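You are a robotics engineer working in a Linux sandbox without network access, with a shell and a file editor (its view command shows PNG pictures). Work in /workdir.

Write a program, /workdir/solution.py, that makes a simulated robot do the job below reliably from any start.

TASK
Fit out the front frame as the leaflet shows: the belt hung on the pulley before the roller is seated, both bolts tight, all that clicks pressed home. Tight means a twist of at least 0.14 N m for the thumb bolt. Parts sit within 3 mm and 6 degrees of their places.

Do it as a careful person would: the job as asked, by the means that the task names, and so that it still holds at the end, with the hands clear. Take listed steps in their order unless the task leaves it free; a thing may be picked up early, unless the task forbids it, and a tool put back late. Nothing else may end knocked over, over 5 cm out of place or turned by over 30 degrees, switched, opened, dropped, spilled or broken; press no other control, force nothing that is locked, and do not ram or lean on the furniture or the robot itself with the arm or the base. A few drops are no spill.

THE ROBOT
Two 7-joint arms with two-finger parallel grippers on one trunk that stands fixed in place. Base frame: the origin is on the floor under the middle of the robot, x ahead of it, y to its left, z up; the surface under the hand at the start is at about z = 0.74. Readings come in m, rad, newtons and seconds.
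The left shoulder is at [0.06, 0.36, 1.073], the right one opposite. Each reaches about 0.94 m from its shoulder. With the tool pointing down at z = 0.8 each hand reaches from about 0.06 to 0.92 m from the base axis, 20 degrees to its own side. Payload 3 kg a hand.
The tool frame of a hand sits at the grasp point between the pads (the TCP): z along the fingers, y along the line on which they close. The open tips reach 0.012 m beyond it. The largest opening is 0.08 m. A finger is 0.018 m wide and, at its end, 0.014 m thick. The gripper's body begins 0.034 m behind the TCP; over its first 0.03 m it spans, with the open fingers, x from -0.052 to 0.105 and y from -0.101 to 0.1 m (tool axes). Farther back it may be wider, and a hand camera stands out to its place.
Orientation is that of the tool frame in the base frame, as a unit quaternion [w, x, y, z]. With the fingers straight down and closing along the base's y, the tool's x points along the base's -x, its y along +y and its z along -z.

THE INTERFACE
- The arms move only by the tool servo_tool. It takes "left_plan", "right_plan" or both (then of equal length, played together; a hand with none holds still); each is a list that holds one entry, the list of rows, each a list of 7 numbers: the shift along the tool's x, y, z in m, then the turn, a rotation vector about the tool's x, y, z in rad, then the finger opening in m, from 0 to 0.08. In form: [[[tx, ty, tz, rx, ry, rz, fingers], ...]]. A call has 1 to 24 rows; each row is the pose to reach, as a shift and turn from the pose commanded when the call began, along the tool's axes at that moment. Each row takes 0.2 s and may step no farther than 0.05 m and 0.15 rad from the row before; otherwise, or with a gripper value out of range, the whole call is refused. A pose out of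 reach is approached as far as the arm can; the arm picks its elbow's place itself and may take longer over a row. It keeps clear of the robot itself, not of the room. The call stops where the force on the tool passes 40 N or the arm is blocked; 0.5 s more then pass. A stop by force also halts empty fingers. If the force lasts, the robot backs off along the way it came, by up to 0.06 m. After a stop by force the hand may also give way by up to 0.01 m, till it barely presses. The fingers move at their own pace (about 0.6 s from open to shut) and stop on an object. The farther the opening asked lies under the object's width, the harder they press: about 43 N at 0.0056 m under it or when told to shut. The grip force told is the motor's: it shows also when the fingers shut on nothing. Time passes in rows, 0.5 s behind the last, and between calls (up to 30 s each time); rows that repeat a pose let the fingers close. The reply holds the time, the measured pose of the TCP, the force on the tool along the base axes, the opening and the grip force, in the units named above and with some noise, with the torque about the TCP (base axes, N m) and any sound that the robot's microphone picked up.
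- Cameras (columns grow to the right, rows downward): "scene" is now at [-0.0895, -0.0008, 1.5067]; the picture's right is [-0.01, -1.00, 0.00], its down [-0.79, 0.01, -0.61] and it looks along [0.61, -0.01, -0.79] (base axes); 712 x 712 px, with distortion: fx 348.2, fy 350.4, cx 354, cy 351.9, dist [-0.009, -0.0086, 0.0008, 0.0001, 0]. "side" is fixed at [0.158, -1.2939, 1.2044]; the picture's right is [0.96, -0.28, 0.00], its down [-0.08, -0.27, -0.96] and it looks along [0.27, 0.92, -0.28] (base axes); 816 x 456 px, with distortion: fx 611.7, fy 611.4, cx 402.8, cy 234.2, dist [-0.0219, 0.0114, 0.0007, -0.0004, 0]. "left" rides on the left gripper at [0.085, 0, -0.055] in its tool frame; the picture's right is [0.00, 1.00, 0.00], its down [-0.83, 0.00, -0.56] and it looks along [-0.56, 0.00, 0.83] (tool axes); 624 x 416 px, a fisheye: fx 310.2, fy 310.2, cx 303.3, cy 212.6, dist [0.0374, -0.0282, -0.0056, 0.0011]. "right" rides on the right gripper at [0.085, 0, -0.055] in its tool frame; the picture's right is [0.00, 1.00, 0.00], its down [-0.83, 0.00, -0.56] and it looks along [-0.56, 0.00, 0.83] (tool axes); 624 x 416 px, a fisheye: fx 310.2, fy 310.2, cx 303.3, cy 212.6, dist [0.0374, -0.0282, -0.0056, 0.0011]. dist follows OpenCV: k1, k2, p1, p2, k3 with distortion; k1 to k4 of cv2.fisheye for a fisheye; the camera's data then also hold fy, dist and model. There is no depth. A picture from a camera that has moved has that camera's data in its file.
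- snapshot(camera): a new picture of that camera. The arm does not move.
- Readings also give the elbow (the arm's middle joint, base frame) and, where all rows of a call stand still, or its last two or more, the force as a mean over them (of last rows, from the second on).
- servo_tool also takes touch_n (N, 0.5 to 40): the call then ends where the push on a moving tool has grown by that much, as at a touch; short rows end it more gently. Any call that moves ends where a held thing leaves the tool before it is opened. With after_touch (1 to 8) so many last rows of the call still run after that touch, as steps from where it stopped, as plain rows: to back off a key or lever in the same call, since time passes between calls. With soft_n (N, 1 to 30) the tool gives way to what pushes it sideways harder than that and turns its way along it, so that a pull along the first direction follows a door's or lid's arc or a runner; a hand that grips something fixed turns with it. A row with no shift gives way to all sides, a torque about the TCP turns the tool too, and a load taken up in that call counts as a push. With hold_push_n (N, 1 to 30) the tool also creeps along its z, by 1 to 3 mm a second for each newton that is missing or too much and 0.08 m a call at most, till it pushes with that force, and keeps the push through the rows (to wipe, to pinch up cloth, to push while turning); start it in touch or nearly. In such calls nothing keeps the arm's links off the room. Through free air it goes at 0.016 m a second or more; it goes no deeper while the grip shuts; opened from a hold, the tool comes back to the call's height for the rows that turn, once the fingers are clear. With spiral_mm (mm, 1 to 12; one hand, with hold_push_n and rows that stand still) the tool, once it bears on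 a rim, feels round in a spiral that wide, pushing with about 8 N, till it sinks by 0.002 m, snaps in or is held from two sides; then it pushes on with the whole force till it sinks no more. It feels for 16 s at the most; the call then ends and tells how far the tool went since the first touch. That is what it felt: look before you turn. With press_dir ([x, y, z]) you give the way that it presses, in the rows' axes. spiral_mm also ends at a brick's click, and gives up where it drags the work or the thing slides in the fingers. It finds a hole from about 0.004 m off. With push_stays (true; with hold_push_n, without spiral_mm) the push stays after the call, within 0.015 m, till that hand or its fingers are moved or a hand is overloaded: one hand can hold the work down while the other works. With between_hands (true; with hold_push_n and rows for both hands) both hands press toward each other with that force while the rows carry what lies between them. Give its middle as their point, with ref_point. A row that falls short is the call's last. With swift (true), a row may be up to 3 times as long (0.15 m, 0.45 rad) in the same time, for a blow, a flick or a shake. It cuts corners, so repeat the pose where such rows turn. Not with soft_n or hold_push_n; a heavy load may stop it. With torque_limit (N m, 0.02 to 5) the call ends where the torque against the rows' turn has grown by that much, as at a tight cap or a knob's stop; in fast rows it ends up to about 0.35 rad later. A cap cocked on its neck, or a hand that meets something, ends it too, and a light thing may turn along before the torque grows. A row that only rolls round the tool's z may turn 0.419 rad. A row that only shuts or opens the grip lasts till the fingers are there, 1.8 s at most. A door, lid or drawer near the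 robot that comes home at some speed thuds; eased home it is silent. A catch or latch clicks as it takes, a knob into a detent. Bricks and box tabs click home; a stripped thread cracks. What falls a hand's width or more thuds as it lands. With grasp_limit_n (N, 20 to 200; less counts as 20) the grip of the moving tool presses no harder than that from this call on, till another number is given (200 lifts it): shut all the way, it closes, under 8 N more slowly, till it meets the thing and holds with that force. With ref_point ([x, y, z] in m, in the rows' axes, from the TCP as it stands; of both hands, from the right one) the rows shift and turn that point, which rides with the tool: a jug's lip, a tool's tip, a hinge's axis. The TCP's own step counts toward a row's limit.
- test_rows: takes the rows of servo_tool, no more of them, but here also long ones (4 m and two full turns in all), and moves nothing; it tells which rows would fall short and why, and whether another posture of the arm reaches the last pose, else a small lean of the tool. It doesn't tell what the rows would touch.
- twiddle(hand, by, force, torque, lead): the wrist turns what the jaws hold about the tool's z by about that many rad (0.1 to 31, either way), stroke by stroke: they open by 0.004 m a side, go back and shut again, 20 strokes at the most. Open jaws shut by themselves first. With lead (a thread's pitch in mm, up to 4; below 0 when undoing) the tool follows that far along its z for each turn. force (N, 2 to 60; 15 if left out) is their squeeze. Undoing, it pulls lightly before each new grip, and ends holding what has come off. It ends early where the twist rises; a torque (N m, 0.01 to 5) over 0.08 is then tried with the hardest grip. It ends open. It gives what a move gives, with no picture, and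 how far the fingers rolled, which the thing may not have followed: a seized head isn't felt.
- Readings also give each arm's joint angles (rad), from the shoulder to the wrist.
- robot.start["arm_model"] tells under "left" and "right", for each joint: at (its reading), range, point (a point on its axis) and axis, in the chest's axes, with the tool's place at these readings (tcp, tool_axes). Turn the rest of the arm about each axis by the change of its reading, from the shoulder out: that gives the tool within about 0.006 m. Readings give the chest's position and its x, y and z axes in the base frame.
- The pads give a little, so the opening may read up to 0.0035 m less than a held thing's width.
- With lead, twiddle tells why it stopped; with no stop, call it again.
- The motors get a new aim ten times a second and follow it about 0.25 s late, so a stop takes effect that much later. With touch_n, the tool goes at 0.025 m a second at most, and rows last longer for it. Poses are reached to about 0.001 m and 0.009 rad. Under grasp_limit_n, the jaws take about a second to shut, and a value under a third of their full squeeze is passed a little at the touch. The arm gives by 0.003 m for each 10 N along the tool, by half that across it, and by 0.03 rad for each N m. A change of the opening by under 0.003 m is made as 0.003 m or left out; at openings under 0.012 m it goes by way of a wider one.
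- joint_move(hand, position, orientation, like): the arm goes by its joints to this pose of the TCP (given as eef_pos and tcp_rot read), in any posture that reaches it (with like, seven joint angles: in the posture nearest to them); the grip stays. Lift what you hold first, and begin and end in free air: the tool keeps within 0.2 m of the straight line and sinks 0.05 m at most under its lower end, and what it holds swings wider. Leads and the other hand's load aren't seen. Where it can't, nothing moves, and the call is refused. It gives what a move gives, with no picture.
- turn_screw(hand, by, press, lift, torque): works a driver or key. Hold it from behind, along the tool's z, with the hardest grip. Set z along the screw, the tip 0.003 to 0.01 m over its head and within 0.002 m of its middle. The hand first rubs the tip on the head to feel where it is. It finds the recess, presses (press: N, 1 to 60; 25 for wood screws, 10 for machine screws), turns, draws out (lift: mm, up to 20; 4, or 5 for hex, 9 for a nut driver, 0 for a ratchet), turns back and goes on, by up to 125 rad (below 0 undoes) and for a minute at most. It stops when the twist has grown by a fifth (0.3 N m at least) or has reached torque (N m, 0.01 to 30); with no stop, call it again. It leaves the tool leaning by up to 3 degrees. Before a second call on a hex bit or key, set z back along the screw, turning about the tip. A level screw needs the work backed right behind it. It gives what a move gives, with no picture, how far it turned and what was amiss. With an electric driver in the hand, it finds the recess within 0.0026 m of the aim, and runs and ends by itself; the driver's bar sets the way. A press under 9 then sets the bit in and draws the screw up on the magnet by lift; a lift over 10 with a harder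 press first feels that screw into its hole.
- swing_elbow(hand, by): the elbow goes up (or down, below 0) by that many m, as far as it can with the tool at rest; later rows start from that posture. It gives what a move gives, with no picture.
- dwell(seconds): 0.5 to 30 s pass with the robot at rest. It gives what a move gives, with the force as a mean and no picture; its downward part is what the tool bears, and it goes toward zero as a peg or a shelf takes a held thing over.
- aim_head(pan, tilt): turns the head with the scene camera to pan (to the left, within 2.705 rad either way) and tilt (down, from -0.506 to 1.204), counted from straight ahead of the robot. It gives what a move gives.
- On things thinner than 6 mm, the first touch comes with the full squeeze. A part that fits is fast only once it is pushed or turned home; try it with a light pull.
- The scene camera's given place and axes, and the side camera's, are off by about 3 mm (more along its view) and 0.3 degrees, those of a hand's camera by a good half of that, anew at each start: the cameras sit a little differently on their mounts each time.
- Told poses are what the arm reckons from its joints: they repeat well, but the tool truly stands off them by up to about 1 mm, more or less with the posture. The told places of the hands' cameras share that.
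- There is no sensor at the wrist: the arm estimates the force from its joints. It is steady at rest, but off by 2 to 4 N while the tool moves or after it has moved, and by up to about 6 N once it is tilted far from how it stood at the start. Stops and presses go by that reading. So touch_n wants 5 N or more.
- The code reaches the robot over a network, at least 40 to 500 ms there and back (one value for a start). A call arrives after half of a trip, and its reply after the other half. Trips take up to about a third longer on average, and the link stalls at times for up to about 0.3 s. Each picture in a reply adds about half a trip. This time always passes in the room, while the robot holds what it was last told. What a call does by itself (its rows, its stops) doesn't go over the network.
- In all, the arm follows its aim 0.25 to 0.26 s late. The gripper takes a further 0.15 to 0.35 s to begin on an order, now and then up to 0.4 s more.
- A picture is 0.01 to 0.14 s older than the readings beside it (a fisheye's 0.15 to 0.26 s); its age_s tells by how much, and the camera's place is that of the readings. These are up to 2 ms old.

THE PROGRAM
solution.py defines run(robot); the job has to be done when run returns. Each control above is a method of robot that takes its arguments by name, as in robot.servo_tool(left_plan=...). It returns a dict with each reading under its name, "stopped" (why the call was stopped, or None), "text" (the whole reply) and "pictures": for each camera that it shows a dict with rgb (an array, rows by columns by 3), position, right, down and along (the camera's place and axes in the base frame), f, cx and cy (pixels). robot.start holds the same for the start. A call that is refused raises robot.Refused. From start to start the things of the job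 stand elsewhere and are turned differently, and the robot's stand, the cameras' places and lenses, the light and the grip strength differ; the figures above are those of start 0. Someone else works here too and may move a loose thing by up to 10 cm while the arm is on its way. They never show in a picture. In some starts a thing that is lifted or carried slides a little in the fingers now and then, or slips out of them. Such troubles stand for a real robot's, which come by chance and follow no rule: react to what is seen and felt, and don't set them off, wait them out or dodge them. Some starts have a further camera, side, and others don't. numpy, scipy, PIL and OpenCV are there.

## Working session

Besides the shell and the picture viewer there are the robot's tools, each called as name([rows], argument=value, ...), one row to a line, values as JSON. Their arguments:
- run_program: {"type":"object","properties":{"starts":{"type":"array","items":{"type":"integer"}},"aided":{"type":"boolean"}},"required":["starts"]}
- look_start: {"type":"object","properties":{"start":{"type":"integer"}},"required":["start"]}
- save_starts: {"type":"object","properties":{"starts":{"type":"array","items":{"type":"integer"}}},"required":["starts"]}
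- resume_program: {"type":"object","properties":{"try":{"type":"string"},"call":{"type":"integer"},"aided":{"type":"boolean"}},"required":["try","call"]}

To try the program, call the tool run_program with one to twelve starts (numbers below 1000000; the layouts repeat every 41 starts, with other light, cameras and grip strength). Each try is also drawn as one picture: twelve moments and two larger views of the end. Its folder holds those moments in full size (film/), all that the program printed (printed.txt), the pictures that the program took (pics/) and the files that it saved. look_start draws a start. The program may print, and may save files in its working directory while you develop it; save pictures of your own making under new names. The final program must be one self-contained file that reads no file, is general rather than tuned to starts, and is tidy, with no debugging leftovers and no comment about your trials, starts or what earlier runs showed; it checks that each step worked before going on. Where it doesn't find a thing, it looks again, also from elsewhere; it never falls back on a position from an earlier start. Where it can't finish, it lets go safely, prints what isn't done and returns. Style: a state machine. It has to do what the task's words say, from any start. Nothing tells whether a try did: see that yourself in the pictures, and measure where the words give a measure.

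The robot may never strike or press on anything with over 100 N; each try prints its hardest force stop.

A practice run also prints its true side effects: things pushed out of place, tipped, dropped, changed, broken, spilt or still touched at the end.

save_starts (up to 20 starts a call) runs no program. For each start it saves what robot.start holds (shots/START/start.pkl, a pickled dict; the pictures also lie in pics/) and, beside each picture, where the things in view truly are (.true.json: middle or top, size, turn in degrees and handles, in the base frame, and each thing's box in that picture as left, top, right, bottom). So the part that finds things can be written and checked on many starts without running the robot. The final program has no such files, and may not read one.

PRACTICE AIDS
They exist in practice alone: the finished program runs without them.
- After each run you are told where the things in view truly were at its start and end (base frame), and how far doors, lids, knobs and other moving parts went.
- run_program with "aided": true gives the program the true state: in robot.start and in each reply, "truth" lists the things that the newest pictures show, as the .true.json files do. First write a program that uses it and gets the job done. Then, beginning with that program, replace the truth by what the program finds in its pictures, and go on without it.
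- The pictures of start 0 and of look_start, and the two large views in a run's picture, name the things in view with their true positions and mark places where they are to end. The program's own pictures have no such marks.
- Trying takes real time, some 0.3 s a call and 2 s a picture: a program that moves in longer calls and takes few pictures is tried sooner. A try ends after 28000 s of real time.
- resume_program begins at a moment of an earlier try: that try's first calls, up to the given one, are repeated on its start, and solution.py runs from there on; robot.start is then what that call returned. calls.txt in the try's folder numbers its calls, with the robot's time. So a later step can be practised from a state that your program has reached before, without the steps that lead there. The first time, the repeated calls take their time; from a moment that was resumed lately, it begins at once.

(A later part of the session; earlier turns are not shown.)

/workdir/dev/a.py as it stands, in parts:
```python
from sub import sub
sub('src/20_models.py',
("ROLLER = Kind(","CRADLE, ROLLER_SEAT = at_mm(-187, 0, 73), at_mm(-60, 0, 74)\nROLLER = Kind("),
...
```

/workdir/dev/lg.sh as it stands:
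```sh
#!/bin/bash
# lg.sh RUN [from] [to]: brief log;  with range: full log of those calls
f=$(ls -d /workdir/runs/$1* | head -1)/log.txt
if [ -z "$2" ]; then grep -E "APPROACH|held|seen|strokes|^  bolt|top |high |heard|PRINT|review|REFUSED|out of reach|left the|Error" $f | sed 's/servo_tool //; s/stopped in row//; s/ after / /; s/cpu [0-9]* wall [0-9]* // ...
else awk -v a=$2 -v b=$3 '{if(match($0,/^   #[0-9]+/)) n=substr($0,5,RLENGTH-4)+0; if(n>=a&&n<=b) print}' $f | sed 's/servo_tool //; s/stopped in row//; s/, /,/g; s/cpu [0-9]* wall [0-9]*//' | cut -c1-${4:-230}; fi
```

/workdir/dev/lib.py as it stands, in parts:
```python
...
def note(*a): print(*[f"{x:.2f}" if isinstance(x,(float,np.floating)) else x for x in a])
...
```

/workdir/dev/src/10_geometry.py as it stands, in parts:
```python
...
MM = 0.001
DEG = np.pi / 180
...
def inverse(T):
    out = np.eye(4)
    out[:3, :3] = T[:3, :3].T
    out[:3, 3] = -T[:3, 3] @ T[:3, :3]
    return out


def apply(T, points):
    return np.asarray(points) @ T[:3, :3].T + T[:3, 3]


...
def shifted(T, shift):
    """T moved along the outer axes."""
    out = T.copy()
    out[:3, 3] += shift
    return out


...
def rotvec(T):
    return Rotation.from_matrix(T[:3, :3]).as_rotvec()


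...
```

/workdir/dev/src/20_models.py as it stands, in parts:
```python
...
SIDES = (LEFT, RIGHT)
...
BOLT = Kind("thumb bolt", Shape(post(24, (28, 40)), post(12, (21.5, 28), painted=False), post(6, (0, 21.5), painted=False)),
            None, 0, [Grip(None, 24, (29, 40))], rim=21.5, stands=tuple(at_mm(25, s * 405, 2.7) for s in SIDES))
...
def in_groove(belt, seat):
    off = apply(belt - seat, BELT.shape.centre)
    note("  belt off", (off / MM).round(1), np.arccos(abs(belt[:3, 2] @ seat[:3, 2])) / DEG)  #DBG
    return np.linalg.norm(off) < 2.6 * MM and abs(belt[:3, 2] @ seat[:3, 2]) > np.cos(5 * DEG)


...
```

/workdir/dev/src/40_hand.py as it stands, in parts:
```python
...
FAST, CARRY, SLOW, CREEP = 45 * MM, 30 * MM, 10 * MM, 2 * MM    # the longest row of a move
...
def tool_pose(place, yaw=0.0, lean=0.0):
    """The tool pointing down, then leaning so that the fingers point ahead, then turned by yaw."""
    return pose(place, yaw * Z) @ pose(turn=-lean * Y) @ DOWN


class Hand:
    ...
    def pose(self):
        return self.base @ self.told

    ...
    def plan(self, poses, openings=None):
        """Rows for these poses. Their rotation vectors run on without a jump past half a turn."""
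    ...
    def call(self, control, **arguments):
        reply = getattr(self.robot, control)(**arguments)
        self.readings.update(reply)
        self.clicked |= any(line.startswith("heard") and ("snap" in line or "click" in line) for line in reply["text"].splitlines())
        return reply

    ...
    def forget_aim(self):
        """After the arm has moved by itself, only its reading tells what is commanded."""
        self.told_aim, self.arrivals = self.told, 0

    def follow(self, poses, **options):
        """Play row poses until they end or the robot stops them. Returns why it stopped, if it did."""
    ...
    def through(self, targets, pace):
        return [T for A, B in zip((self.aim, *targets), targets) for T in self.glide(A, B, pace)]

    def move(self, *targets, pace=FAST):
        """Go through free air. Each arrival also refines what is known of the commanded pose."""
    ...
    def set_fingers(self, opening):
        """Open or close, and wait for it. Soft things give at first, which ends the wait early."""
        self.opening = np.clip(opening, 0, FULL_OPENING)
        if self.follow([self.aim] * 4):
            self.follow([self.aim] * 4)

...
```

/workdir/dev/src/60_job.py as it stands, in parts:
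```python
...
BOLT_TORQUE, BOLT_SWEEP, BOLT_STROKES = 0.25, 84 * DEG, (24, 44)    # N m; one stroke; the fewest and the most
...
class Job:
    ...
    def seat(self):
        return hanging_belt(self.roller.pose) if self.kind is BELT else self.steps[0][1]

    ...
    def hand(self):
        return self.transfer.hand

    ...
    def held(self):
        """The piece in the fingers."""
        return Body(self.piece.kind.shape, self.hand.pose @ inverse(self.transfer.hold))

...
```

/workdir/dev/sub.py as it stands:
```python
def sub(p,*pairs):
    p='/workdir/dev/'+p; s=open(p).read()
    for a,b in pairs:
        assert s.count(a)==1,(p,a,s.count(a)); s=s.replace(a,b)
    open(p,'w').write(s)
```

```bash
cd /workdir/dev; python - <<'E'
from sub import sub
sub('src/20_models.py',('np.linalg.norm(off) < 2.6 * MM','np.linalg.norm(off) < 2.1 * MM'))
E
python build.py GO_ON=1
```

```text
2464 lines
```

run_program(starts=[15,17,19,20,32,27], aided=true)

```text
start 15: the program ran to its end; ended at 2258 s after 740 calls; force stops 3, the hardest at 40 N; side effects: none; picture: runs/029_start15/film.png
truly, at the start (base frame, m): drive roller middle [0.313, -0.015, 0.813], turned -90.0 degrees; ribbed belt middle [0.311, -0.397, 0.744], turned -98.0 degrees; frame wheel middle [0.44, 0.39, 0.769], turned -90.0 degrees; motor pad middle [0.595, 0.332, 0.749], turned -110.0 degrees; frame wheel middle [0.44, -0.42, 0.769], turned -90.0 degrees; motor pad middle [0.609, -0.393, 0.749], turned -63.0 degrees; finned power module middle [0.304, 0.362, 0.755], turned -86.0 degrees; capacitor middle [0.375, 0.396, 0.758], turned -89.0 degrees; cord grommet middle [0.349, 0.189, 0.751], turned -7.0 degrees; wheel hood middle [0.443, 0.313, 0.754], turned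 -93.0 degrees; deck cushion middle [0.524, 0.267, 0.747], turned -99.0 degrees; corner bumper middle [0.692, 0.278, 0.75], turned -59.0 degrees; thumb bolt middle [0.525, 0.39, 0.763], turned -90.0 degrees; wheel hood middle [0.444, -0.329, 0.754], turned -103.0 degrees; deck cushion middle [0.614, -0.282, 0.747], turned -96.0 degrees; corner bumper middle [0.68, -0.311, 0.75], turned -95.0 degrees
truly, at the end (base frame, m): drive roller middle [0.44, -0.015, 0.814], turned -90.0 degrees; ribbed belt middle [0.44, -0.178, 0.8], turned 0.0 degrees; frame wheel middle [0.54, 0.226, 0.785], turned -89.0 degrees; motor pad middle [0.548, -0.125, 0.783], turned -88.0 degrees; frame wheel middle [0.541, -0.256, 0.785], turned -90.0 degrees; motor pad middle [0.548, -0.055, 0.783], turned -64.0 degrees; finned power module middle [0.542, 0.116, 0.789], turned -90.0 degrees; capacitor middle [0.542, 0.015, 0.792], turned 165.0 degrees; cord grommet middle [0.6, -0.014, 0.809], turned -90.0 degrees; wheel hood middle [0.54, 0.226, 0.804], turned -90.0 degrees; deck cushion middle [0.398, 0.195, 0.817], turned 33.0 degrees; corner bumper middle [0.6, 0.183, 0.82], turned -102.0 degrees; thumb bolt middle [0.44, 0.195, 0.816], turned -118.0 degrees; wheel hood middle [0.54, -0.256, 0.804], turned -90.0 degrees; deck cushion middle [0.398, -0.225, 0.817], turned -65.0 degrees; corner bumper middle [0.6, -0.213, 0.82], turned -64.0 degrees
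[44] power module, lower: the arm did not arrive
[197] cord grommet, carry: stopped in row 19 (right hand): the held thing left the tool; the commanded pose is now the measured one
[739] All parts are fitted.
calls 740 clock 2258.4 wall 1787 cpu 215

start 17: the program ran to its end; ended at 2481 s after 817 calls; force stops 6, the hardest at 40 N; side effects: none; picture: runs/029_start17/film.png
truly, at the start (base frame, m): drive roller middle [0.313, -0.015, 0.813], turned -90.0 degrees; ribbed belt middle [0.329, -0.385, 0.744], turned -73.0 degrees; frame wheel middle [0.44, 0.39, 0.769], turned -90.0 degrees; motor pad middle [0.637, 0.387, 0.749], turned -74.0 degrees; frame wheel middle [0.44, -0.42, 0.769], turned -90.0 degrees; motor pad middle [0.729, -0.355, 0.749], turned -93.0 degrees; finned power module middle [0.317, 0.348, 0.755], turned -91.0 degrees; capacitor middle [0.375, 0.37, 0.758], turned -92.0 degrees; cord grommet middle [0.458, 0.249, 0.751], turned 11.0 degrees; wheel hood middle [0.452, 0.31, 0.754], turned -99.0 degrees; deck cushion middle [0.575, 0.283, 0.747], turned -94.0 degrees; corner bumper middle [0.651, 0.204, 0.75], turned -61.0 degrees; thumb bolt middle [0.525, 0.39, 0.763], turned -90.0 degrees; wheel hood middle [0.453, -0.321, 0.754], turned -101.0 degrees; deck cushion middle [0.52, -0.302, 0.747], turned -106.0 degrees; corner bumper middle [0.616, -0.339, 0.75], turned -63.0 degrees
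truly, at the end (base frame, m): drive roller middle [0.44, -0.015, 0.814], turned -90.0 degrees; ribbed belt middle [0.44, -0.178, 0.8], turned 1.0 degrees; frame wheel middle [0.539, 0.226, 0.785], turned -90.0 degrees; motor pad middle [0.548, -0.125, 0.783], turned -74.0 degrees; frame wheel middle [0.541, -0.255, 0.785], turned -90.0 degrees; motor pad middle [0.548, -0.055, 0.783], turned -138.0 degrees; finned power module middle [0.543, 0.116, 0.789], turned -90.0 degrees; capacitor middle [0.542, 0.015, 0.792], turned -152.0 degrees; cord grommet middle [0.6, -0.015, 0.809], turned -90.0 degrees; wheel hood middle [0.54, 0.226, 0.804], turned 90.0 degrees; deck cushion middle [0.398, 0.195, 0.817], turned 79.0 degrees; corner bumper middle [0.6, 0.183, 0.82], turned 168.0 degrees; thumb bolt middle [0.44, 0.195, 0.816], turned -120.0 degrees; wheel hood middle [0.54, -0.256, 0.804], turned -90.0 degrees; deck cushion middle [0.398, -0.225, 0.817], turned -64.0 degrees; corner bumper middle [0.6, -0.213, 0.82], turned -108.0 degrees
[28] power module, grasp: the hand met something on its way down
[265] hood, carry: stopped in row 6 (left hand): the held thing left the tool; the commanded pose is now the measured one
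[747] SKIPPED thumb bolt
[816] Not done: thumb bolt
calls 817 clock 2481.1 wall 1911 cpu 163

start 19: the program ran to its end; ended at 4010 s after 1102 calls; force stops 4, the hardest at 40 N; side effects: ff bumper0 is still touched; picture: runs/029_start19/film.png
truly, at the start (base frame, m): drive roller middle [0.313, -0.015, 0.813], turned -90.0 degrees; ribbed belt middle [0.32, -0.384, 0.744], turned -79.0 degrees; frame wheel middle [0.44, 0.39, 0.769], turned -90.0 degrees; motor pad middle [0.671, 0.396, 0.749], turned -97.0 degrees; frame wheel middle [0.44, -0.42, 0.769], turned -90.0 degrees; motor pad middle [0.639, -0.449, 0.749], turned -91.0 degrees; finned power module middle [0.283, 0.345, 0.755], turned -88.0 degrees; capacitor middle [0.382, 0.392, 0.758], turned -83.0 degrees; cord grommet middle [0.352, 0.253, 0.751], turned -35.0 degrees; wheel hood middle [0.458, 0.327, 0.754], turned -94.0 degrees; deck cushion middle [0.529, 0.313, 0.747], turned -92.0 degrees; corner bumper middle [0.661, 0.241, 0.75], turned -55.0 degrees; thumb bolt middle [0.525, 0.39, 0.763], turned -90.0 degrees; wheel hood middle [0.458, -0.333, 0.754], turned -95.0 degrees; deck cushion middle [0.544, -0.313, 0.747], turned -84.0 degrees; corner bumper middle [0.601, -0.317, 0.75], turned -92.0 degrees
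truly, at the end (base frame, m): drive roller middle [0.44, -0.015, 0.814], turned -90.0 degrees; ribbed belt middle [0.44, -0.178, 0.8], turned 1.0 degrees; frame wheel middle [0.54, 0.226, 0.785], turned -90.0 degrees; motor pad middle [0.548, -0.124, 0.783], turned -97.0 degrees; frame wheel middle [0.541, -0.255, 0.785], turned -90.0 degrees; motor pad middle [0.548, -0.055, 0.783], turned -94.0 degrees; finned power module middle [0.542, 0.116, 0.789], turned -90.0 degrees; capacitor middle [0.542, 0.015, 0.792], turned -128.0 degrees; cord grommet middle [0.599, -0.015, 0.809], turned 90.0 degrees; wheel hood middle [0.54, 0.226, 0.804], turned -90.0 degrees; deck cushion middle [0.529, 0.313, 0.747], turned -92.0 degrees; corner bumper middle [0.6, 0.182, 0.841], turned -11.0 degrees; thumb bolt middle [0.44, 0.195, 0.816], turned -119.0 degrees; wheel hood middle [0.54, -0.256, 0.804], turned -90.0 degrees; deck cushion middle [0.544, -0.313, 0.747], turned -84.0 degrees; corner bumper middle [0.601, -0.317, 0.75], turned -92.0 degrees
[134] breaker, carry: stopped in row 2 (right hand): the force on the tool passed its limit at 40 N (the readings are from after the stop); the commanded po
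[156] breaker, grasp: the fingers closed to 9 mm
[326] hood: no way to take it
[338] hood: no way to take it
[359] hood, grasp: the hand met something on its way down
[800] SKIPPED thumb bolt
[1094] SKIPPED thumb bolt
[1102] stopped as set
calls 1102 clock 4009.0 wall 3814 cpu 1001

start 20: the program ran to its end; ended at 3172 s after 1002 calls; force stops 3, the hardest at 40 N; side effects: none; picture: runs/029_start20/film.png
truly, at the start (base frame, m): drive roller middle [0.313, -0.015, 0.813], turned -90.0 degrees; ribbed belt middle [0.325, -0.419, 0.744], turned -100.0 degrees; frame wheel middle [0.44, 0.39, 0.769], turned -90.0 degrees; motor pad middle [0.651, 0.361, 0.749], turned -84.0 degrees; frame wheel middle [0.44, -0.42, 0.769], turned -90.0 degrees; motor pad middle [0.726, -0.334, 0.749], turned -70.0 degrees; finned power module middle [0.317, 0.361, 0.755], turned -85.0 degrees; capacitor middle [0.384, 0.364, 0.758], turned -94.0 degrees; cord grommet middle [0.35, 0.22, 0.751], turned -4.0 degrees; wheel hood middle [0.448, 0.293, 0.754], turned -105.0 degrees; deck cushion middle [0.565, 0.294, 0.747], turned -110.0 degrees; corner bumper middle [0.626, 0.308, 0.75], turned -96.0 degrees; thumb bolt middle [0.525, 0.39, 0.763], turned -90.0 degrees; wheel hood middle [0.45, -0.321, 0.754], turned -74.0 degrees; deck cushion middle [0.642, -0.228, 0.747], turned -105.0 degrees; corner bumper middle [0.675, -0.336, 0.75], turned -95.0 degrees
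truly, at the end (base frame, m): drive roller middle [0.44, -0.015, 0.814], turned -90.0 degrees; ribbed belt middle [0.44, -0.178, 0.8], turned 0.0 degrees; frame wheel middle [0.539, 0.227, 0.785], turned -90.0 degrees; motor pad middle [0.548, -0.125, 0.783], turned -86.0 degrees; frame wheel middle [0.539, -0.256, 0.785], turned -90.0 degrees; motor pad middle [0.548, -0.055, 0.783], turned -72.0 degrees; finned power module middle [0.542, 0.116, 0.789], turned -90.0 degrees; capacitor middle [0.542, 0.016, 0.792], turned -110.0 degrees; cord grommet middle [0.6, -0.015, 0.809], turned 90.0 degrees; wheel hood middle [0.54, 0.226, 0.804], turned -90.0 degrees; deck cushion middle [0.398, 0.195, 0.817], turned 171.0 degrees; corner bumper middle [0.6, 0.183, 0.82], turned -80.0 degrees; thumb bolt middle [0.44, 0.195, 0.816], turned -120.0 degrees; wheel hood middle [0.54, -0.256, 0.804], turned -90.0 degrees; deck cushion middle [0.398, -0.225, 0.817], turned -140.0 degrees; corner bumper middle [0.6, -0.213, 0.82], turned -112.0 degrees
[277] hood, carry: stopped in row 5 (right hand): the held thing left the tool; the commanded pose is now the measured one
[922] SKIPPED thumb bolt
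[1001] Not done: thumb bolt
calls 1002 clock 3172.2 wall 2422 cpu 208

start 32: the program ran to its end; ended at 3540 s after 1032 calls; force stops 2, the hardest at 40 N; side effects: none; picture: runs/029_start32/film.png
truly, at the start (base frame, m): drive roller middle [0.513, -0.015, 0.813], turned -90.0 degrees; ribbed belt middle [0.541, -0.409, 0.744], turned -90.0 degrees; frame wheel middle [0.64, 0.39, 0.769], turned -90.0 degrees; motor pad middle [0.814, 0.385, 0.749], turned -65.0 degrees; frame wheel middle [0.64, -0.42, 0.769], turned -90.0 degrees; motor pad middle [0.813, -0.41, 0.749], turned -84.0 degrees; finned power module middle [0.494, 0.362, 0.755], turned -86.0 degrees; capacitor middle [0.564, 0.344, 0.758], turned -102.0 degrees; cord grommet middle [0.552, 0.228, 0.751], turned 0.0 degrees; wheel hood middle [0.663, 0.268, 0.754], turned -104.0 degrees; deck cushion middle [0.73, 0.315, 0.747], turned -103.0 degrees; corner bumper middle [0.822, 0.267, 0.75], turned -65.0 degrees; thumb bolt middle [0.725, 0.39, 0.763], turned -90.0 degrees; wheel hood middle [0.651, -0.305, 0.754], turned -99.0 degrees; deck cushion middle [0.749, -0.368, 0.747], turned -73.0 degrees; corner bumper middle [0.82, -0.31, 0.75], turned -101.0 degrees
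truly, at the end (base frame, m): drive roller middle [0.641, -0.014, 0.814], turned -90.0 degrees; ribbed belt middle [0.641, -0.177, 0.8], turned 0.0 degrees; frame wheel middle [0.74, 0.226, 0.785], turned -90.0 degrees; motor pad middle [0.748, -0.125, 0.783], turned -46.0 degrees; frame wheel middle [0.74, -0.255, 0.785], turned -91.0 degrees; motor pad middle [0.748, -0.055, 0.783], turned -94.0 degrees; finned power module middle [0.742, 0.116, 0.789], turned -90.0 degrees; capacitor middle [0.742, 0.015, 0.792], turned -71.0 degrees; cord grommet middle [0.799, -0.014, 0.809], turned 90.0 degrees; wheel hood middle [0.74, 0.226, 0.804], turned 90.0 degrees; deck cushion middle [0.598, 0.195, 0.817], turned -40.0 degrees; corner bumper middle [0.8, 0.183, 0.82], turned -49.0 degrees; thumb bolt middle [0.64, 0.195, 0.816], turned -120.0 degrees; wheel hood middle [0.74, -0.256, 0.804], turned -90.0 degrees; deck cushion middle [0.598, -0.225, 0.817], turned -103.0 degrees; corner bumper middle [0.8, -0.213, 0.82], turned -162.0 degrees
[76] motor pad, release: stopped in row 3 (right hand): the force on the tool passed its limit at 40 N (the readings are from after the stop); the commande
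[145] breaker, release: stopped in row 2 (right hand): the force on the tool passed its limit at 40 N (the readings are from after the stop); the commanded 
[186] switch, grasp: the arm fell short
[288] belt, grasp: the fingers closed to 0 mm
[678] SKIPPED thumb bolt
[972] SKIPPED thumb bolt
[1031] Not done: thumb bolt, thumb bolt
calls 1032 clock 3539.5 wall 2751 cpu 160

start 27: the program ran to its end; ended at 2763 s after 859 calls; force stops 2, the hardest at 40 N; side effects: none; picture: runs/029_start27/film.png
truly, at the start (base frame, m): drive roller middle [0.463, 0.035, 0.813], turned -90.0 degrees; ribbed belt middle [0.471, -0.342, 0.744], turned -95.0 degrees; frame wheel middle [0.59, 0.44, 0.769], turned -90.0 degrees; motor pad middle [0.82, 0.38, 0.749], turned -56.0 degrees; frame wheel middle [0.59, -0.37, 0.769], turned -90.0 degrees; motor pad middle [0.769, -0.36, 0.749], turned -127.0 degrees; finned power module middle [0.459, 0.409, 0.755], turned -76.0 degrees; capacitor middle [0.534, 0.458, 0.758], turned -94.0 degrees; cord grommet middle [0.445, 0.259, 0.751], turned -17.0 degrees; wheel hood middle [0.593, 0.359, 0.754], turned -81.0 degrees; deck cushion middle [0.658, 0.307, 0.747], turned -82.0 degrees; corner bumper middle [0.734, 0.362, 0.75], turned -67.0 degrees; thumb bolt middle [0.675, 0.44, 0.763], turned -90.0 degrees; wheel hood middle [0.594, -0.304, 0.754], turned -81.0 degrees; deck cushion middle [0.607, -0.247, 0.747], turned -84.0 degrees; corner bumper middle [0.79, -0.29, 0.75], turned -61.0 degrees
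truly, at the end (base frame, m): drive roller middle [0.59, 0.035, 0.814], turned -90.0 degrees; ribbed belt middle [0.59, -0.13, 0.8], turned 2.0 degrees; frame wheel middle [0.69, 0.276, 0.785], turned -90.0 degrees; motor pad middle [0.698, -0.075, 0.783], turned -67.0 degrees; frame wheel middle [0.69, -0.205, 0.785], turned -90.0 degrees; motor pad middle [0.698, -0.005, 0.783], turned -123.0 degrees; finned power module middle [0.692, 0.166, 0.789], turned -90.0 degrees; capacitor middle [0.692, 0.065, 0.792], turned -139.0 degrees; cord grommet middle [0.751, 0.035, 0.809], turned 90.0 degrees; wheel hood middle [0.69, 0.276, 0.804], turned -90.0 degrees; deck cushion middle [0.548, 0.245, 0.817], turned 41.0 degrees; corner bumper middle [0.75, 0.233, 0.82], turned -72.0 degrees; thumb bolt middle [0.59, 0.245, 0.816], turned -119.0 degrees; wheel hood middle [0.69, -0.206, 0.804], turned -90.0 degrees; deck cushion middle [0.548, -0.175, 0.817], turned -115.0 degrees; corner bumper middle [0.75, -0.163, 0.82], turned -91.0 degrees
[147] cord grommet, lower: it does not sink into its seat
[788] SKIPPED thumb bolt
[858] Not done: thumb bolt
calls 859 clock 2762.7 wall 2045 cpu 112
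```

```bash
cd /workdir/dev; for s in 15 17 19 20 32 27; do echo "-- $s"; grep -E "strokes|== (TIGHTEN|PRESS) thumb|  top" /workdir/runs/029_start$s/log.txt | sed -n '/TIGHTEN/,$p' | sed -E 's/cpu.*//; s/thumb bolt after//' | head -30 | tr '\n' ';' | cut -c1-600; echo; done
```

```text
-- 15
== TIGHTEN  #409 try 1 ;  strokes 44 stops 0;== PRESS  #461 try 1 ;  top -0.48;  top -0.48;== TIGHTEN  #464 try 5 ;  strokes 34 stops 4;== PRESS  #510 try 5 ;  top -0.48;  top -0.48;== TIGHTEN  #524 try 1 ;  strokes 44 stops 1;== PRESS  #584 try 1 ;  top 0.56;  top 0.56;== TIGHTEN  #587 try 5 ;  strokes 44 stops 2;== PRESS  #643 try 5 ;  top 0.56;  top 0.56;== TIGHTEN  #646 try 9 ;  strokes 9 stops 4;== PRESS  #667 try 9 ;  top 0.46;  top 0.46;  top 2.67;  top 1.57;  top 2.56;  top 1.06;  top 1.19;

-- 17
== TIGHTEN  #383 try 1 ;  strokes 43 stops 4;== PRESS  #448 try 1 ;  top -0.50;  top -0.50;== TIGHTEN  #462 try 1 ;  strokes 44 stops 0;== PRESS  #512 try 1 ;  top 0.93;  top 0.93;== TIGHTEN  #515 try 5 ;  strokes 44 stops 3;== PRESS  #573 try 5 ;  top 0.93;  top 0.93;== TIGHTEN  #576 try 9 ;  strokes 44 stops 0;== PRESS  #628 try 9 ;  top 0.93;  top 0.93;== TIGHTEN  #631 try 13 ;  strokes 44 stops 1;== PRESS  #683 try 13 ;  top 0.73;  top 0.73;== TIGHTEN  #686 try 17 ;  strokes 44 stops 3;== PRESS  #744 try 17 ;  top 0.72;  top 0.72;

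-- 19
== TIGHTEN  #533 try 1 ;  strokes 44 stops 0;== PRESS  #583 try 1 ;  top -0.21;  top -0.21;== TIGHTEN  #586 try 5 ;  strokes 44 stops 0;== PRESS  #638 try 5 ;  top -0.21;  top -0.21;== TIGHTEN  #641 try 9 ;  strokes 44 stops 0;== PRESS  #691 try 9 ;  top -0.21;  top -0.21;== TIGHTEN  #694 try 13 ;  strokes 44 stops 0;== PRESS  #744 try 13 ;  top -0.31;  top -0.31;== TIGHTEN  #747 try 17 ;  strokes 44 stops 0;== PRESS  #797 try 17 ;  top -0.31;  top -0.31;== TIGHTEN  #811 try 1 ;  strokes 44 stops 1;== PRESS  #869 try 1 ;  top 1.19;  top 1.19;

-- 20
== TIGHTEN  #420 try 1 ;  strokes 44 stops 2;== PRESS  #484 try 1 ;  top -0.63;  top -0.63;== TIGHTEN  #487 try 5 ;  strokes 44 stops 1;== PRESS  #543 try 5 ;  top -0.73;  top -0.73;== TIGHTEN  #546 try 9 ;  strokes 44 stops 2;== PRESS  #600 try 9 ;  top -0.73;  top -0.73;== TIGHTEN  #603 try 13 ;  strokes 22 stops 4;== PRESS  #637 try 13 ;  top -0.93;  top -0.93;== TIGHTEN  #651 try 1 ;  strokes 44 stops 0;== PRESS  #703 try 1 ;  top 0.12;  top 0.12;== TIGHTEN  #706 try 5 ;  strokes 44 stops 0;== PRESS  #756 try 5 ;  top -0.08;  top -0.08;

-- 32
== TIGHTEN  #405 try 1 ;  strokes 44 stops 0;== PRESS  #457 try 1 ;  top -0.87;  top -0.87;== TIGHTEN  #460 try 5 ;  strokes 44 stops 0;== PRESS  #512 try 5 ;  top -0.87;  top -0.87;== TIGHTEN  #515 try 9 ;  strokes 44 stops 0;== PRESS  #565 try 9 ;  top -0.97;  top -0.97;== TIGHTEN  #568 try 13 ;  strokes 44 stops 0;== PRESS  #622 try 13 ;  top -0.77;  top -0.77;== TIGHTEN  #625 try 17 ;  strokes 44 stops 0;== PRESS  #675 try 17 ;  top -0.87;  top -0.87;== TIGHTEN  #689 try 1 ;  strokes 44 stops 0;== PRESS  #743 try 1 ;  top 0.65;  top 0.65;

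-- 27
== TIGHTEN  #325 try 1 ;  strokes 44 stops 2;== PRESS  #385 try 1 ;  top -0.63;  top -0.63;== TIGHTEN  #388 try 5 ;  strokes 44 stops 3;== PRESS  #446 try 5 ;  top -0.63;  top -0.63;== TIGHTEN  #449 try 9 ;  strokes 42 stops 4;== PRESS  #507 try 9 ;  top -0.43;  top -0.43;== TIGHTEN  #521 try 1 ;  strokes 44 stops 0;== PRESS  #573 try 1 ;  top 0.33;  top 0.33;== TIGHTEN  #576 try 5 ;  strokes 44 stops 0;== PRESS  #626 try 5 ;  top 0.33;  top 0.33;== TIGHTEN  #629 try 9 ;  strokes 44 stops 0;== PRESS  #679 try 9 ;  top 0.33;  top 0.33;
```

```bash
cd /workdir/dev; ./lg.sh 029_start17 383 450 200 | sed -E 's/servo_tool|torque_limit=0.25|right//g; s/the commanded pose.*//' | sed -n '1,6p;26,52p' | cut -c1-170; grep -l "strokes" /workdir/runs/*/log.txt | while read f; do echo $f $(grep strokes $f | tr '\n' ' '); done | grep -v 029 | cut -c15-150; diff <(sed -n '/def stroke/,/def set_fingers/p' src_v3a/40_hand.py) <(sed -n '/def stroke/,/def set_fingers/p' src/40_hand.py); sed -n '/def stroke/,/def set_fingers/p' src_v2/40_hand.py
```

```text
   #383  rows=19 touch_n=8 t=1000 p=[-59.8,-210.4,102.9] F=[0,0,-1] w=23.8 g=30  13 ( hand): TOUCH
  high 5.32
  high 5.32
== TIGHTEN thumb bolt after #383 try 1 
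   #384  rows=13 t=1003 p=[-59.4,-210.5,102.8] F=[3,-3,-1] w=23.8 g=30 
   #385  rows=6 t=1005 p=[-60.5,-209.6,102.9] F=[-2,0,-1] w=30.8 g=0 
   #405  rows=11  t=1077 p=[-60.3,-209.5,96.4] F=[0,-1,0] w=30.8 g=0 
   #406  rows=11  t=1081 p=[-60.1,-209.4,96.6] F=[-1,-1,-2] w=31.1 g=0 
   #407  rows=11  t=1085 p=[-60.0,-209.3,96.6] F=[0,0,0] w=30.8 g=0 
   #408  rows=11  t=1090 p=[-60.1,-209.4,96.8] F=[-2,0,0] w=30.8 g=0 
   #409  rows=11  t=1094 p=[-60.1,-209.0,96.6] F=[1,-2,-1] w=30.8 g=0 
   #410  rows=11  t=1098 p=[-60.0,-209.2,96.6] F=[-1,0,0] w=31.1 g=0 
   #411  rows=11  t=1102 p=[-60.5,-209.3,96.2] F=[-1,-1,-1] w=30.8 g=0 
   #412  rows=11  t=1107 p=[-60.1,-209.6,97.0] F=[-1,-1,-1] w=30.8 g=0 
   #413  rows=11  t=1111 p=[-60.0,-209.1,96.8] F=[0,-1,-1] w=30.8 g=0 
   #414  rows=11  t=1115 p=[-60.1,-209.9,96.6] F=[0,-1,0] w=30.8 g=0 
   #415  rows=11  t=1117 p=[-60.0,-209.4,96.5] F=[0,0,0] w=30.8 g=0  3 ( hand): the torque grew by the amount asked; 
   #416  rows=6 t=1118 p=[-59.9,-209.3,96.5] F=[0,0,-1] w=30.8 g=0 
   #417  rows=9 t=1121 p=[-59.9,-209.1,96.7] F=[0,0,0] w=30.8 g=0 
   #418  rows=11  t=1123 p=[-60.6,-210.0,96.7] F=[-4,-2,1] w=23.8 g=29  5 ( hand): the torque grew by the amount asked; 
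   #419  rows=6 t=1125 p=[-59.7,-209.2,96.5] F=[-1,-1,-1] w=30.8 g=0 
   #420  rows=14 t=1128 p=[-60.0,-209.0,96.5] F=[-1,-1,-1] w=30.8 g=0 
   #421  rows=11  t=1130 p=[-60.3,-210.0,96.7] F=[0,0,-1] w=23.8 g=30  5 ( hand): the force on the tool passed its limit at 40 N (the readings are from after the stop); t
   #422  rows=6 t=1132 p=[-60.4,-210.1,96.7] F=[0,0,0] w=30.8 g=0 
   #423  rows=14 t=1136 p=[-59.8,-209.5,96.6] F=[0,0,-2] w=30.8 g=0 
   #424  rows=11  t=1140 p=[-60.0,-209.7,96.5] F=[-1,-1,-1] w=30.4 g=0 
   #425  rows=11  t=1144 p=[-60.0,-209.8,96.3] F=[-1,0,-1] w=30.8 g=0 
   #426  rows=11  t=1148 p=[-60.0,-209.6,96.3] F=[-2,-1,0] w=30.8 g=0 
   #427  rows=11  t=1153 p=[-60.2,-209.2,96.8] F=[0,-1,-1] w=31.1 g=0 
   #428  rows=11  t=1157 p=[-60.0,-209.6,96.6] F=[-2,-1,0] w=31.1 g=0 
   #429  rows=11  t=1161 p=[-60.4,-209.6,96.3] F=[-1,0,-1] w=31.1 g=0 
   #430  rows=11  t=1162 p=[-60.5,-209.5,96.4] F=[-1,0,0] w=31.1 g=0  3 ( hand): the torque grew by the amount asked; 
   #431  rows=6 t=1164 p=[-60.6,-209.3,96.4] F=[-1,0,0] w=31.1 g=0 
014_start18/log.txt #124 twiddle right by=31 force=20 torque=0.2 lead=1.0 t=361 p=[-60.9, -219.3, 95.1] F=[2, 1, 2] w=0.0 g=27 fingers r
015_start18/log.txt #144 twiddle right by=31 force=20 torque=0.2 lead=1.0 t=433 p=[-60.2, -211.0, 105.3] F=[0, 0, 2] w=37.7 g=0 fingers 
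018_start10/log.txt strokes 44 stops 1 strokes 33 stops 4
018_start11/log.txt strokes 44 stops 0 strokes 44 stops 0
018_start12/log.txt strokes 35 stops 4 strokes 44 stops 3
018_start13/log.txt strokes 44 stops 2
018_start14/log.txt strokes 44 stops 2 strokes 44 stops 2
018_start16/log.txt strokes 44 stops 0 strokes 44 stops 0
018_start3/log.txt strokes 44 stops 0 strokes 44 stops 2
018_start5/log.txt strokes 28 stops 4 strokes 44 stops 0
018_start6/log.txt strokes 44 stops 2 strokes 44 stops 2
018_start7/log.txt strokes 40 stops 4 strokes 44 stops 3
018_start8/log.txt strokes 44 stops 0
018_start9/log.txt strokes 44 stops 0 strokes 44 stops 0
021_start14/log.txt strokes 44 stops 3 strokes 13 stops 4 strokes 44 stops 3 strokes 33 stops 4
021_start7/log.txt strokes 30 stops 4 strokes 11 stops 4 strokes 44 stops 0 strokes 44 stops 0 strokes 29 stops 4
021_start8/log.txt strokes 44 stops 0 strokes 44 stops 0 strokes 44 stops 1 strokes 44 stops 2 strokes 35 stops 4
021_start9/log.txt strokes 44 stops 1 strokes 44 stops 0 strokes 44 stops 2
    def stroke(self, middle, sweep, torque):
        """Roll back with open fingers, shut them, roll forward through a middle pose and open them again.
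        Returns whether the torque stopped it."""
        start, end = (middle @ pose(turn=angle * Z) for angle in (-sweep / 2, sweep / 2))
        if distance_between(self.aim, end) + angle_between(self.aim, end) > 1e-4:
            self.set_fingers(self.opening)
            self.follow(self.through([end], SLOW))
        rolls = [self.aim @ pose(turn=-angle * Z) for angle in np.linspace(0, sweep, 5)]
        rows = self.plan([*rolls[1:], *rolls[::-1], rolls[0], rolls[0]], 4 * [self.opening] + 6 * [0] + [self.opening])
        stopped = self.call("servo_tool", **rows, torque_limit=torque)["stopped"]
        if stopped:
            self.forget_aim()
        return bool(stopped) and angle_between(self.pose, start) > 2 * DEG

    def set_fingers(self, opening):
```

```bash
cd /workdir/dev; grep -n -i "torque" src_v2/*.py exp*.py | cut -c1-220; for r in 015 016 017; do grep -h -i "torque" /workdir/runs/${r}_*/log.txt | grep -E "grew|twist" | cut -c1-260 | tail -5; done; head -c 900 /workdir/runs/029_start17/calls.txt | tail -3; ls /workdir/runs/029_start17
```

```text
src_v2/40_hand.py:169:    def stroke(self, middle, sweep, torque):
src_v2/40_hand.py:171:        Returns whether the torque stopped it."""
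src_v2/40_hand.py:178:        stopped = self.call("servo_tool", **rows, torque_limit=torque)["stopped"]
src_v2/60_job.py:7:BOLT_TORQUE, BOLT_SWEEP, BOLT_STROKES = 0.25, 84 * DEG, (24, 44)    # N m; one stroke; the fewest and the most
src_v2/60_job.py:267:            stops += hand.stroke(middle, BOLT_SWEEP, BOLT_TORQUE) and count >= BOLT_STROKES[0]
exp5.py:5:        t=hand.feel(shifted(tf.goal,np.array(d)*MM)@tf.hold,pace=2*MM); note(d,t,job.readings['right_wrist_torque'])
exp6.py:10:        job.travel(hand,shifted(piece.pose@hold,40*MM*Z)); hand.move(piece.pose@hold,pace=SLOW); t0=np.array(job.readings['right_wrist_torque']); hand.set_fingers(0)
exp6.py:11:        hand.move(shifted(hand.aim,35*MM*Z),pace=SLOW); hand.call('dwell',seconds=3); note('y',y,'torque',np.round(job.readings['right_wrist_torque']-t0,2)); hand.call('snapshot',camera='right')
exp6.py:24:        hand.call("twiddle", hand=hand.name, by=31, force=20, torque=BOLT_TORQUE, lead=BOLT_PITCH); hand.forget_aim(); job.bench.look(hand)
exp7.py:11:        r=hand.call('servo_tool',**plan,torque_limit=0.25); note('   torque',r['right_wrist_torque'],p6(inverse(mid)@hand.pose))
   #233 servo_tool right rows=12 torque_limit=0.25 t=660 p=[-60.2, -210.7, 95.5] F=[0, -1, 1] w=23.7 g=35 stopped in row 10 (right hand): the torque grew by the amount asked; the commanded pose is now the measured one
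   #239 servo_tool right rows=12 torque_limit=0.25 t=682 p=[-60.3, -210.3, 95.3] F=[1, -2, 1] w=23.7 g=36 stopped in row 10 (right hand): the torque grew by the amount asked; the commanded pose is now the measured one
   #246 servo_tool right rows=12 torque_limit=0.25 t=701 p=[-59.9, -210.2, 93.8] F=[1, 0, 1] w=23.8 g=35 stopped in row 11 (right hand): the torque grew by the amount asked; the commanded pose is now the measured one
   #252 servo_tool right rows=12 torque_limit=0.25 t=722 p=[-60.5, -209.3, 94.5] F=[3, 2, -1] w=23.9 g=34 stopped in row 10 (right hand): the torque grew by the amount asked; the commanded pose is now the measured one
   #257 servo_tool right rows=12 torque_limit=0.25 t=739 p=[-60.2, -210.3, 93.9] F=[1, -2, -1] w=23.9 g=35 stopped in row 9 (right hand): the torque grew by the amount asked; the commanded pose is now the measured one
43 103.4 s snapshot
44 108.4 s servo_tool
45 110.5 s servocalls.txt
film
film.png
log.txt
looks.pkl
pics
printed.txt
solution.py
states.pkl
```

```bash
cd /workdir/dev; cat /workdir/runs/029*/log.txt | grep torque_limit | grep -o -E "row [0-9]+ \([a-z]+ hand\): the [a-z]+" | sort | uniq -c | sort -k3n; cat /workdir/runs/029*/log.txt | grep -c torque_limit; for s in 15 17 19 20 32 27; do grep -h -E "w=23.[0-9] g=[0-9]+" /workdir/runs/029_start$s/log.txt | tail -1 | grep -o "g=[0-9]*"; done
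```

```text
      5 row 3 (left hand): the torque
     14 row 3 (right hand): the torque
     13 row 4 (right hand): the torque
     17 row 4 (left hand): the torque
      1 row 5 (left hand): the force
      1 row 5 (right hand): the force
      8 row 5 (left hand): the torque
      9 row 5 (right hand): the torque
      2 row 6 (left hand): the torque
      2 row 6 (right hand): the torque
      1 row 7 (right hand): the torque
      1 row 9 (right hand): the force
      2 row 9 (left hand): the force
      1 row 10 (right hand): the torque
      2 row 10 (left hand): the force
      1 row 11 (left hand): the force
      7 row 11 (left hand): the torque
      8 row 11 (right hand): the torque
2042
g=30
g=30
g=36
g=40
g=29
g=29
```

```bash
cd /workdir/dev; cat exp7.py; grep -h -E "^   torque" /workdir/runs/01[5-7]*/log.txt | sed -E 's/   torque //; s/, /,/g' | awk '{split($1,a,","); split($2,b,","); printf "%s/%s ", a[3], b[6]}' | tr -d ']' | cut -c1-1500; echo; grep -h twiddle /workdir/runs/01[45]*/log.txt | cut -c1-420
```

```text
def experiment(job,state):
    _CUR[0]='X'; hand=job.hands[1]
    p=hand.pose[:3,3]; a=42*DEG
    hand.move(tool_pose(p,90*DEG-a),pace=SLOW); hand.set_fingers(31*MM)
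    mid=tool_pose((p[0],p[1],94*MM),90*DEG); hand.move(mid@pose(turn=a*Z),pace=SLOW); stops=0
    for k in range(70):
        rolls=[mid@pose(turn=t*Z) for t in np.linspace(-a,a,5)]
        poses=[hand.aim]+rolls[3::-1]+rolls[:1]+rolls+rolls[-1:]
        plan=hand.plan(poses)
        for row,w in zip(plan['right_plan'][0],[31*MM]*6+[0]*6): row[6]=w
        r=hand.call('servo_tool',**plan,torque_limit=0.25); note('   torque',r['right_wrist_torque'],p6(inverse(mid)@hand.pose))
        hand.told_aim=inverse(hand.base)@poses[-1]
        if r['stopped']:
            stops+=1; hand.forget_aim(); hand.set_fingers(31*MM); hand.move(rolls[-1],pace=SLOW)
        else: stops=0
        if k%12==11 or stops==4:
            hand.set_fingers(31*MM); v=job.bench.look(hand); B=at_mm(-60,-210,55)
            s=sights_of(Body(BOLT.shape,B),[v],job.bench.bodies()); T,sc=best_shift(s,B,grid(0,0,ticks(9*MM,.25*MM))); note('  bolt',p6(T),sc)
        if stops==4: break
    hand.move(shifted(mid,50*MM*Z),pace=SLOW); job.bench.look(hand)
0.08/42.0 -0.07/42.1 -0.04/42.2 0.0/42.4 -0.04/42.0 0.02/41.9 -0.03/42.1 0.0/42.0 -0.01/42.1 -0.16/42.2 -0.06/42.1 0.01/42.1 -0.06/42.0 0.0/42.0 -0.07/42.1 -0.03/42.0 -0.17/41.9 0.07/-42.3 -0.11/42.2 -0.08/42.5 -0.17/42.4 -0.11/42.2 -0.07/42.7 -0.07/42.5 -0.06/42.5 -0.09/42.4 0.08/42.2 -0.12/-17.4 0.16/41.9 0.06/41.9 0.02/-18.8 0.35/41.9 0.22/41.9 0.07/41.9 -0.01/-39.8 0.21/42.1 0.0/41.9 0.08/-36.8 0.01/42.1 0.1/-36.1 0.49/22.9 0.1/41.7 -0.03/-17.9 0.27/41.6 0.22/42.0 0.16/42.0 0.07/41.5 -0.04/1.5 0.2/42.0 -0.15/1.7 0.21/41.8 0.11/41.9 -0.06/-17.8 0.11/42.1 0.11/-18.5 0.22/41.8 0.2/41.7 0.11/42.0 -0.07/-17.6 0.15/41.9 0.2/41.9 -0.17/23.7 0.25/41.9 0.3/41.9 0.24/41.9 0.0/-19.2 0.23/41.6 0.07/41.7 -0.02/-20.7 0.15/42.1 

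   #124 twiddle right by=31 force=20 torque=0.2 lead=1.0 t=361 p=[-60.9, -219.3, 95.1] F=[2, 1, 2] w=0.0 g=27 fingers rolled: 3.491 | strokes: 2 | stopped: the grip shut on nothing
   #139 twiddle left by=31 force=20 torque=0.2 lead=1.0 t=462 p=[-60.4, 216.6, 111.0] F=[0, 1, 0] w=37.9 g=0 fingers rolled: 18.85 | strokes: 7
   #140 twiddle left by=31 force=20 torque=0.2 lead=1.0 t=525 p=[-61.8, 217.0, 115.1] F=[0, 1, 1] w=37.9 g=0 fingers rolled: 15.708 | strokes: 6
   #141 twiddle left by=31 force=20 torque=0.2 lead=1.0 t=589 p=[-62.2, 216.2, 119.9] F=[0, 1, 0] w=37.7 g=0 fingers rolled: 15.708 | strokes: 6
   #142 twiddle left by=31 force=20 torque=0.2 lead=1.0 t=608 p=[-61.7, 217.0, 125.0] F=[0, 0, 1] w=0.0 g=4 fingers rolled: 0.0 | strokes: 0 | stopped: the grip shut on nothing
   #144 twiddle right by=31 force=20 torque=0.2 lead=1.0 t=433 p=[-60.2, -211.0, 105.3] F=[0, 0, 2] w=37.7 g=0 fingers rolled: 19.373 | strokes: 7
   #146 twiddle right by=31 force=20 torque=0.2 lead=1.0 t=492 p=[-60.5, -210.5, 121.0] F=[1, 0, 1] w=79.9 g=0 stopped: TOUCH; the commanded pose is now the measured one | fingers rolled: 7.156 | strokes: 4
```

```bash
cd /workdir/dev; cat > exp9.py <<'E'
def experiment(job,state):
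    _CUR[0]='X'; hand=job.hand
    head = apply(job.held.pose, BOLT.shape.high * Z)
    middle = min((tool_pose(np.r_[head[:2], job.seat[2, 3] + 40 * MM], side * 90 * DEG) for side in SIDES), key=hand.strain)
    end = middle @ pose(turn=BOLT_SWEEP / 2 * Z)
    hand.move(shifted(end, (hand.pose - end)[2, 3] * Z), pace=SLOW); hand.set_fingers(31*MM); hand.move(end,pace=SLOW)
    tz=lambda: float(hand.readings[hand.name+'_wrist_torque'][2])
    R=lambda a: end@pose(turn=a*DEG*Z)
    def play(angles,ws,**o):
        ps=[R(a) for a in angles]; r=hand.call('servo_tool',**hand.plan(ps,[w*MM for w in ws]),**o)
        hand.told_aim=inverse(hand.base)@ps[-1]
        if r['stopped']: hand.forget_aim()
        return r
    for k in range(21):
        play(2*[-21,-42,-63,-84,-84,-63,-42,-21,0,0,0],2*([31]*4+[0]*6+[31]))
        if k<7 and k%2==0: continue
        play([-20,-20,-20,-15,-10,-5,0],[31,31,0,0,0,0,0]); a=tz()
        play([0]*4,[0]*4); b=tz()
        play([0]*5,[31]*5); c=tz()
        play([0]*4,[31]*4); d=tz()
        play([-20,-20,-20,-20,-18,-18],[31,31,0,0,0,0]); e=tz()
        play([-18]*3,[31]*3);play([-18]*3,[0]*3); e2=tz()
        r=play(list(np.linspace(-17,0,12)),[0]*12,torque_limit=0.17); f=tz(); st=r['stopped']; ang=rotvec(inverse(end)@hand.pose)[2]/DEG
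        hand.set_fingers(31*MM); g=tz(); hand.follow(hand.through([end],SLOW))
        note('TWIST',2*k+2,'|',a,b,c,d,'|',e,e2,f,g,(st or '')[:18],ang)
    hand.move(shifted(end,50*MM*Z),pace=SLOW)
E
python build.py resume=029_start17:383 exp9.py
```

```text
2492 lines
```

resume_program(try="029_start17", call=383, aided=true)

```text
start 17: the program ran to its end; ended at 1479 s after 195 calls; force stops 1, the hardest at 40 N; side effects: none; picture: runs/030_start17/film.png
truly, at the start (base frame, m): drive roller middle [0.313, -0.015, 0.813], turned -90.0 degrees; ribbed belt middle [0.329, -0.385, 0.744], turned -73.0 degrees; frame wheel middle [0.44, 0.39, 0.769], turned -90.0 degrees; motor pad middle [0.637, 0.387, 0.749], turned -74.0 degrees; frame wheel middle [0.44, -0.42, 0.769], turned -90.0 degrees; motor pad middle [0.729, -0.355, 0.749], turned -93.0 degrees; finned power module middle [0.317, 0.348, 0.755], turned -91.0 degrees; capacitor middle [0.375, 0.37, 0.758], turned -92.0 degrees; cord grommet middle [0.458, 0.249, 0.751], turned 11.0 degrees; wheel hood middle [0.452, 0.31, 0.754], turned -99.0 degrees; deck cushion middle [0.575, 0.283, 0.747], turned -94.0 degrees; corner bumper middle [0.651, 0.204, 0.75], turned -61.0 degrees; thumb bolt middle [0.525, 0.39, 0.763], turned -90.0 degrees; wheel hood middle [0.453, -0.321, 0.754], turned -101.0 degrees; deck cushion middle [0.52, -0.302, 0.747], turned -106.0 degrees; corner bumper middle [0.616, -0.339, 0.75], turned -63.0 degrees
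truly, at the end (base frame, m): drive roller middle [0.44, -0.015, 0.814], turned -90.0 degrees; ribbed belt middle [0.44, -0.177, 0.8], turned 1.0 degrees; frame wheel middle [0.539, 0.226, 0.785], turned -90.0 degrees; motor pad middle [0.548, -0.125, 0.783], turned -74.0 degrees; frame wheel middle [0.541, -0.255, 0.785], turned -90.0 degrees; motor pad middle [0.548, -0.055, 0.783], turned -138.0 degrees; finned power module middle [0.543, 0.116, 0.789], turned -90.0 degrees; capacitor middle [0.542, 0.015, 0.792], turned -152.0 degrees; cord grommet middle [0.6, -0.015, 0.809], turned -90.0 degrees; wheel hood middle [0.54, 0.226, 0.804], turned 90.0 degrees; deck cushion middle [0.575, 0.283, 0.747], turned -94.0 degrees; corner bumper middle [0.651, 0.204, 0.75], turned -61.0 degrees; thumb bolt middle [0.525, 0.39, 0.763], turned -90.0 degrees; wheel hood middle [0.54, -0.256, 0.804], turned -90.0 degrees; deck cushion middle [0.52, -0.302, 0.747], turned -106.0 degrees; corner bumper middle [0.616, -0.339, 0.75], turned -63.0 degrees
calls 578 clock 1479.2 wall 306 cpu 2
```

```bash
cd /workdir/dev; grep -h -E "TWIST|heard" /workdir/runs/030*/log.txt
```

```text
TWIST 4 | -0.09 -0.09 -0.12 -0.12 | -0.01 -0.01 0.18 0.16 stopped in row 6 ( -12.15
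TWIST 8 | -0.17 -0.17 -0.19 -0.18 | 0.25 0.24 0.06 -0.05  -0.30
TWIST 12 | -0.03 -0.04 -0.03 -0.02 | 0.16 0.13 0.20 0.18 stopped in row 7 ( -11.48
TWIST 16 | 0.07 0.09 0.06 0.07 | 0.07 -0.10 0.13 0.13 stopped in row 5 ( -12.51
TWIST 18 | 0.13 0.13 0.15 0.16 | 0.07 0.06 0.02 -0.05  -0.26
TWIST 20 | 0.08 0.07 0.07 0.07 | 0.12 0.05 0.12 0.13 stopped in row 7 ( -9.99
TWIST 22 | 0.23 0.18 0.03 0.04 | 0.15 -0.02 -0.04 -0.04 stopped in row 3 ( -15.43
TWIST 24 | 0.26 0.25 0.06 0.05 | 0.37 0.14 0.08 0.15 stopped in row 3 ( -18.07
TWIST 26 | 0.35 0.35 0.14 0.17 | 0.52 0.19 0.20 0.22 stopped in row 2 ( -18.42
TWIST 28 | 0.35 0.33 0.14 0.14 | 0.49 0.16 -0.02 0.01 stopped in row 2 ( -18.74
TWIST 30 | 0.35 0.34 0.16 0.15 | 0.39 0.08 -0.02 0.01 stopped in row 2 ( -17.75
TWIST 32 | 0.37 0.34 0.15 0.16 | 0.35 0.03 -0.04 0.04 stopped in row 2 ( -18.90
TWIST 34 | 0.52 0.52 0.29 0.30 | 0.29 0.00 0.06 0.09 stopped in row 2 ( -18.74
TWIST 36 | 0.30 0.29 0.10 0.09 | 0.41 0.09 0.10 0.16 stopped in row 2 ( -18.07
TWIST 38 | 0.21 0.17 -0.03 -0.02 | 0.32 -0.01 0.01 0.10 stopped in row 2 ( -18.42
TWIST 40 | 0.23 0.23 0.05 0.04 | 0.44 0.10 -0.14 -0.09 stopped in row 2 ( -18.99
TWIST 42 | 0.30 0.33 0.12 0.12 | 0.26 -0.06 0.01 0.07 stopped in row 2 ( -18.48
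```

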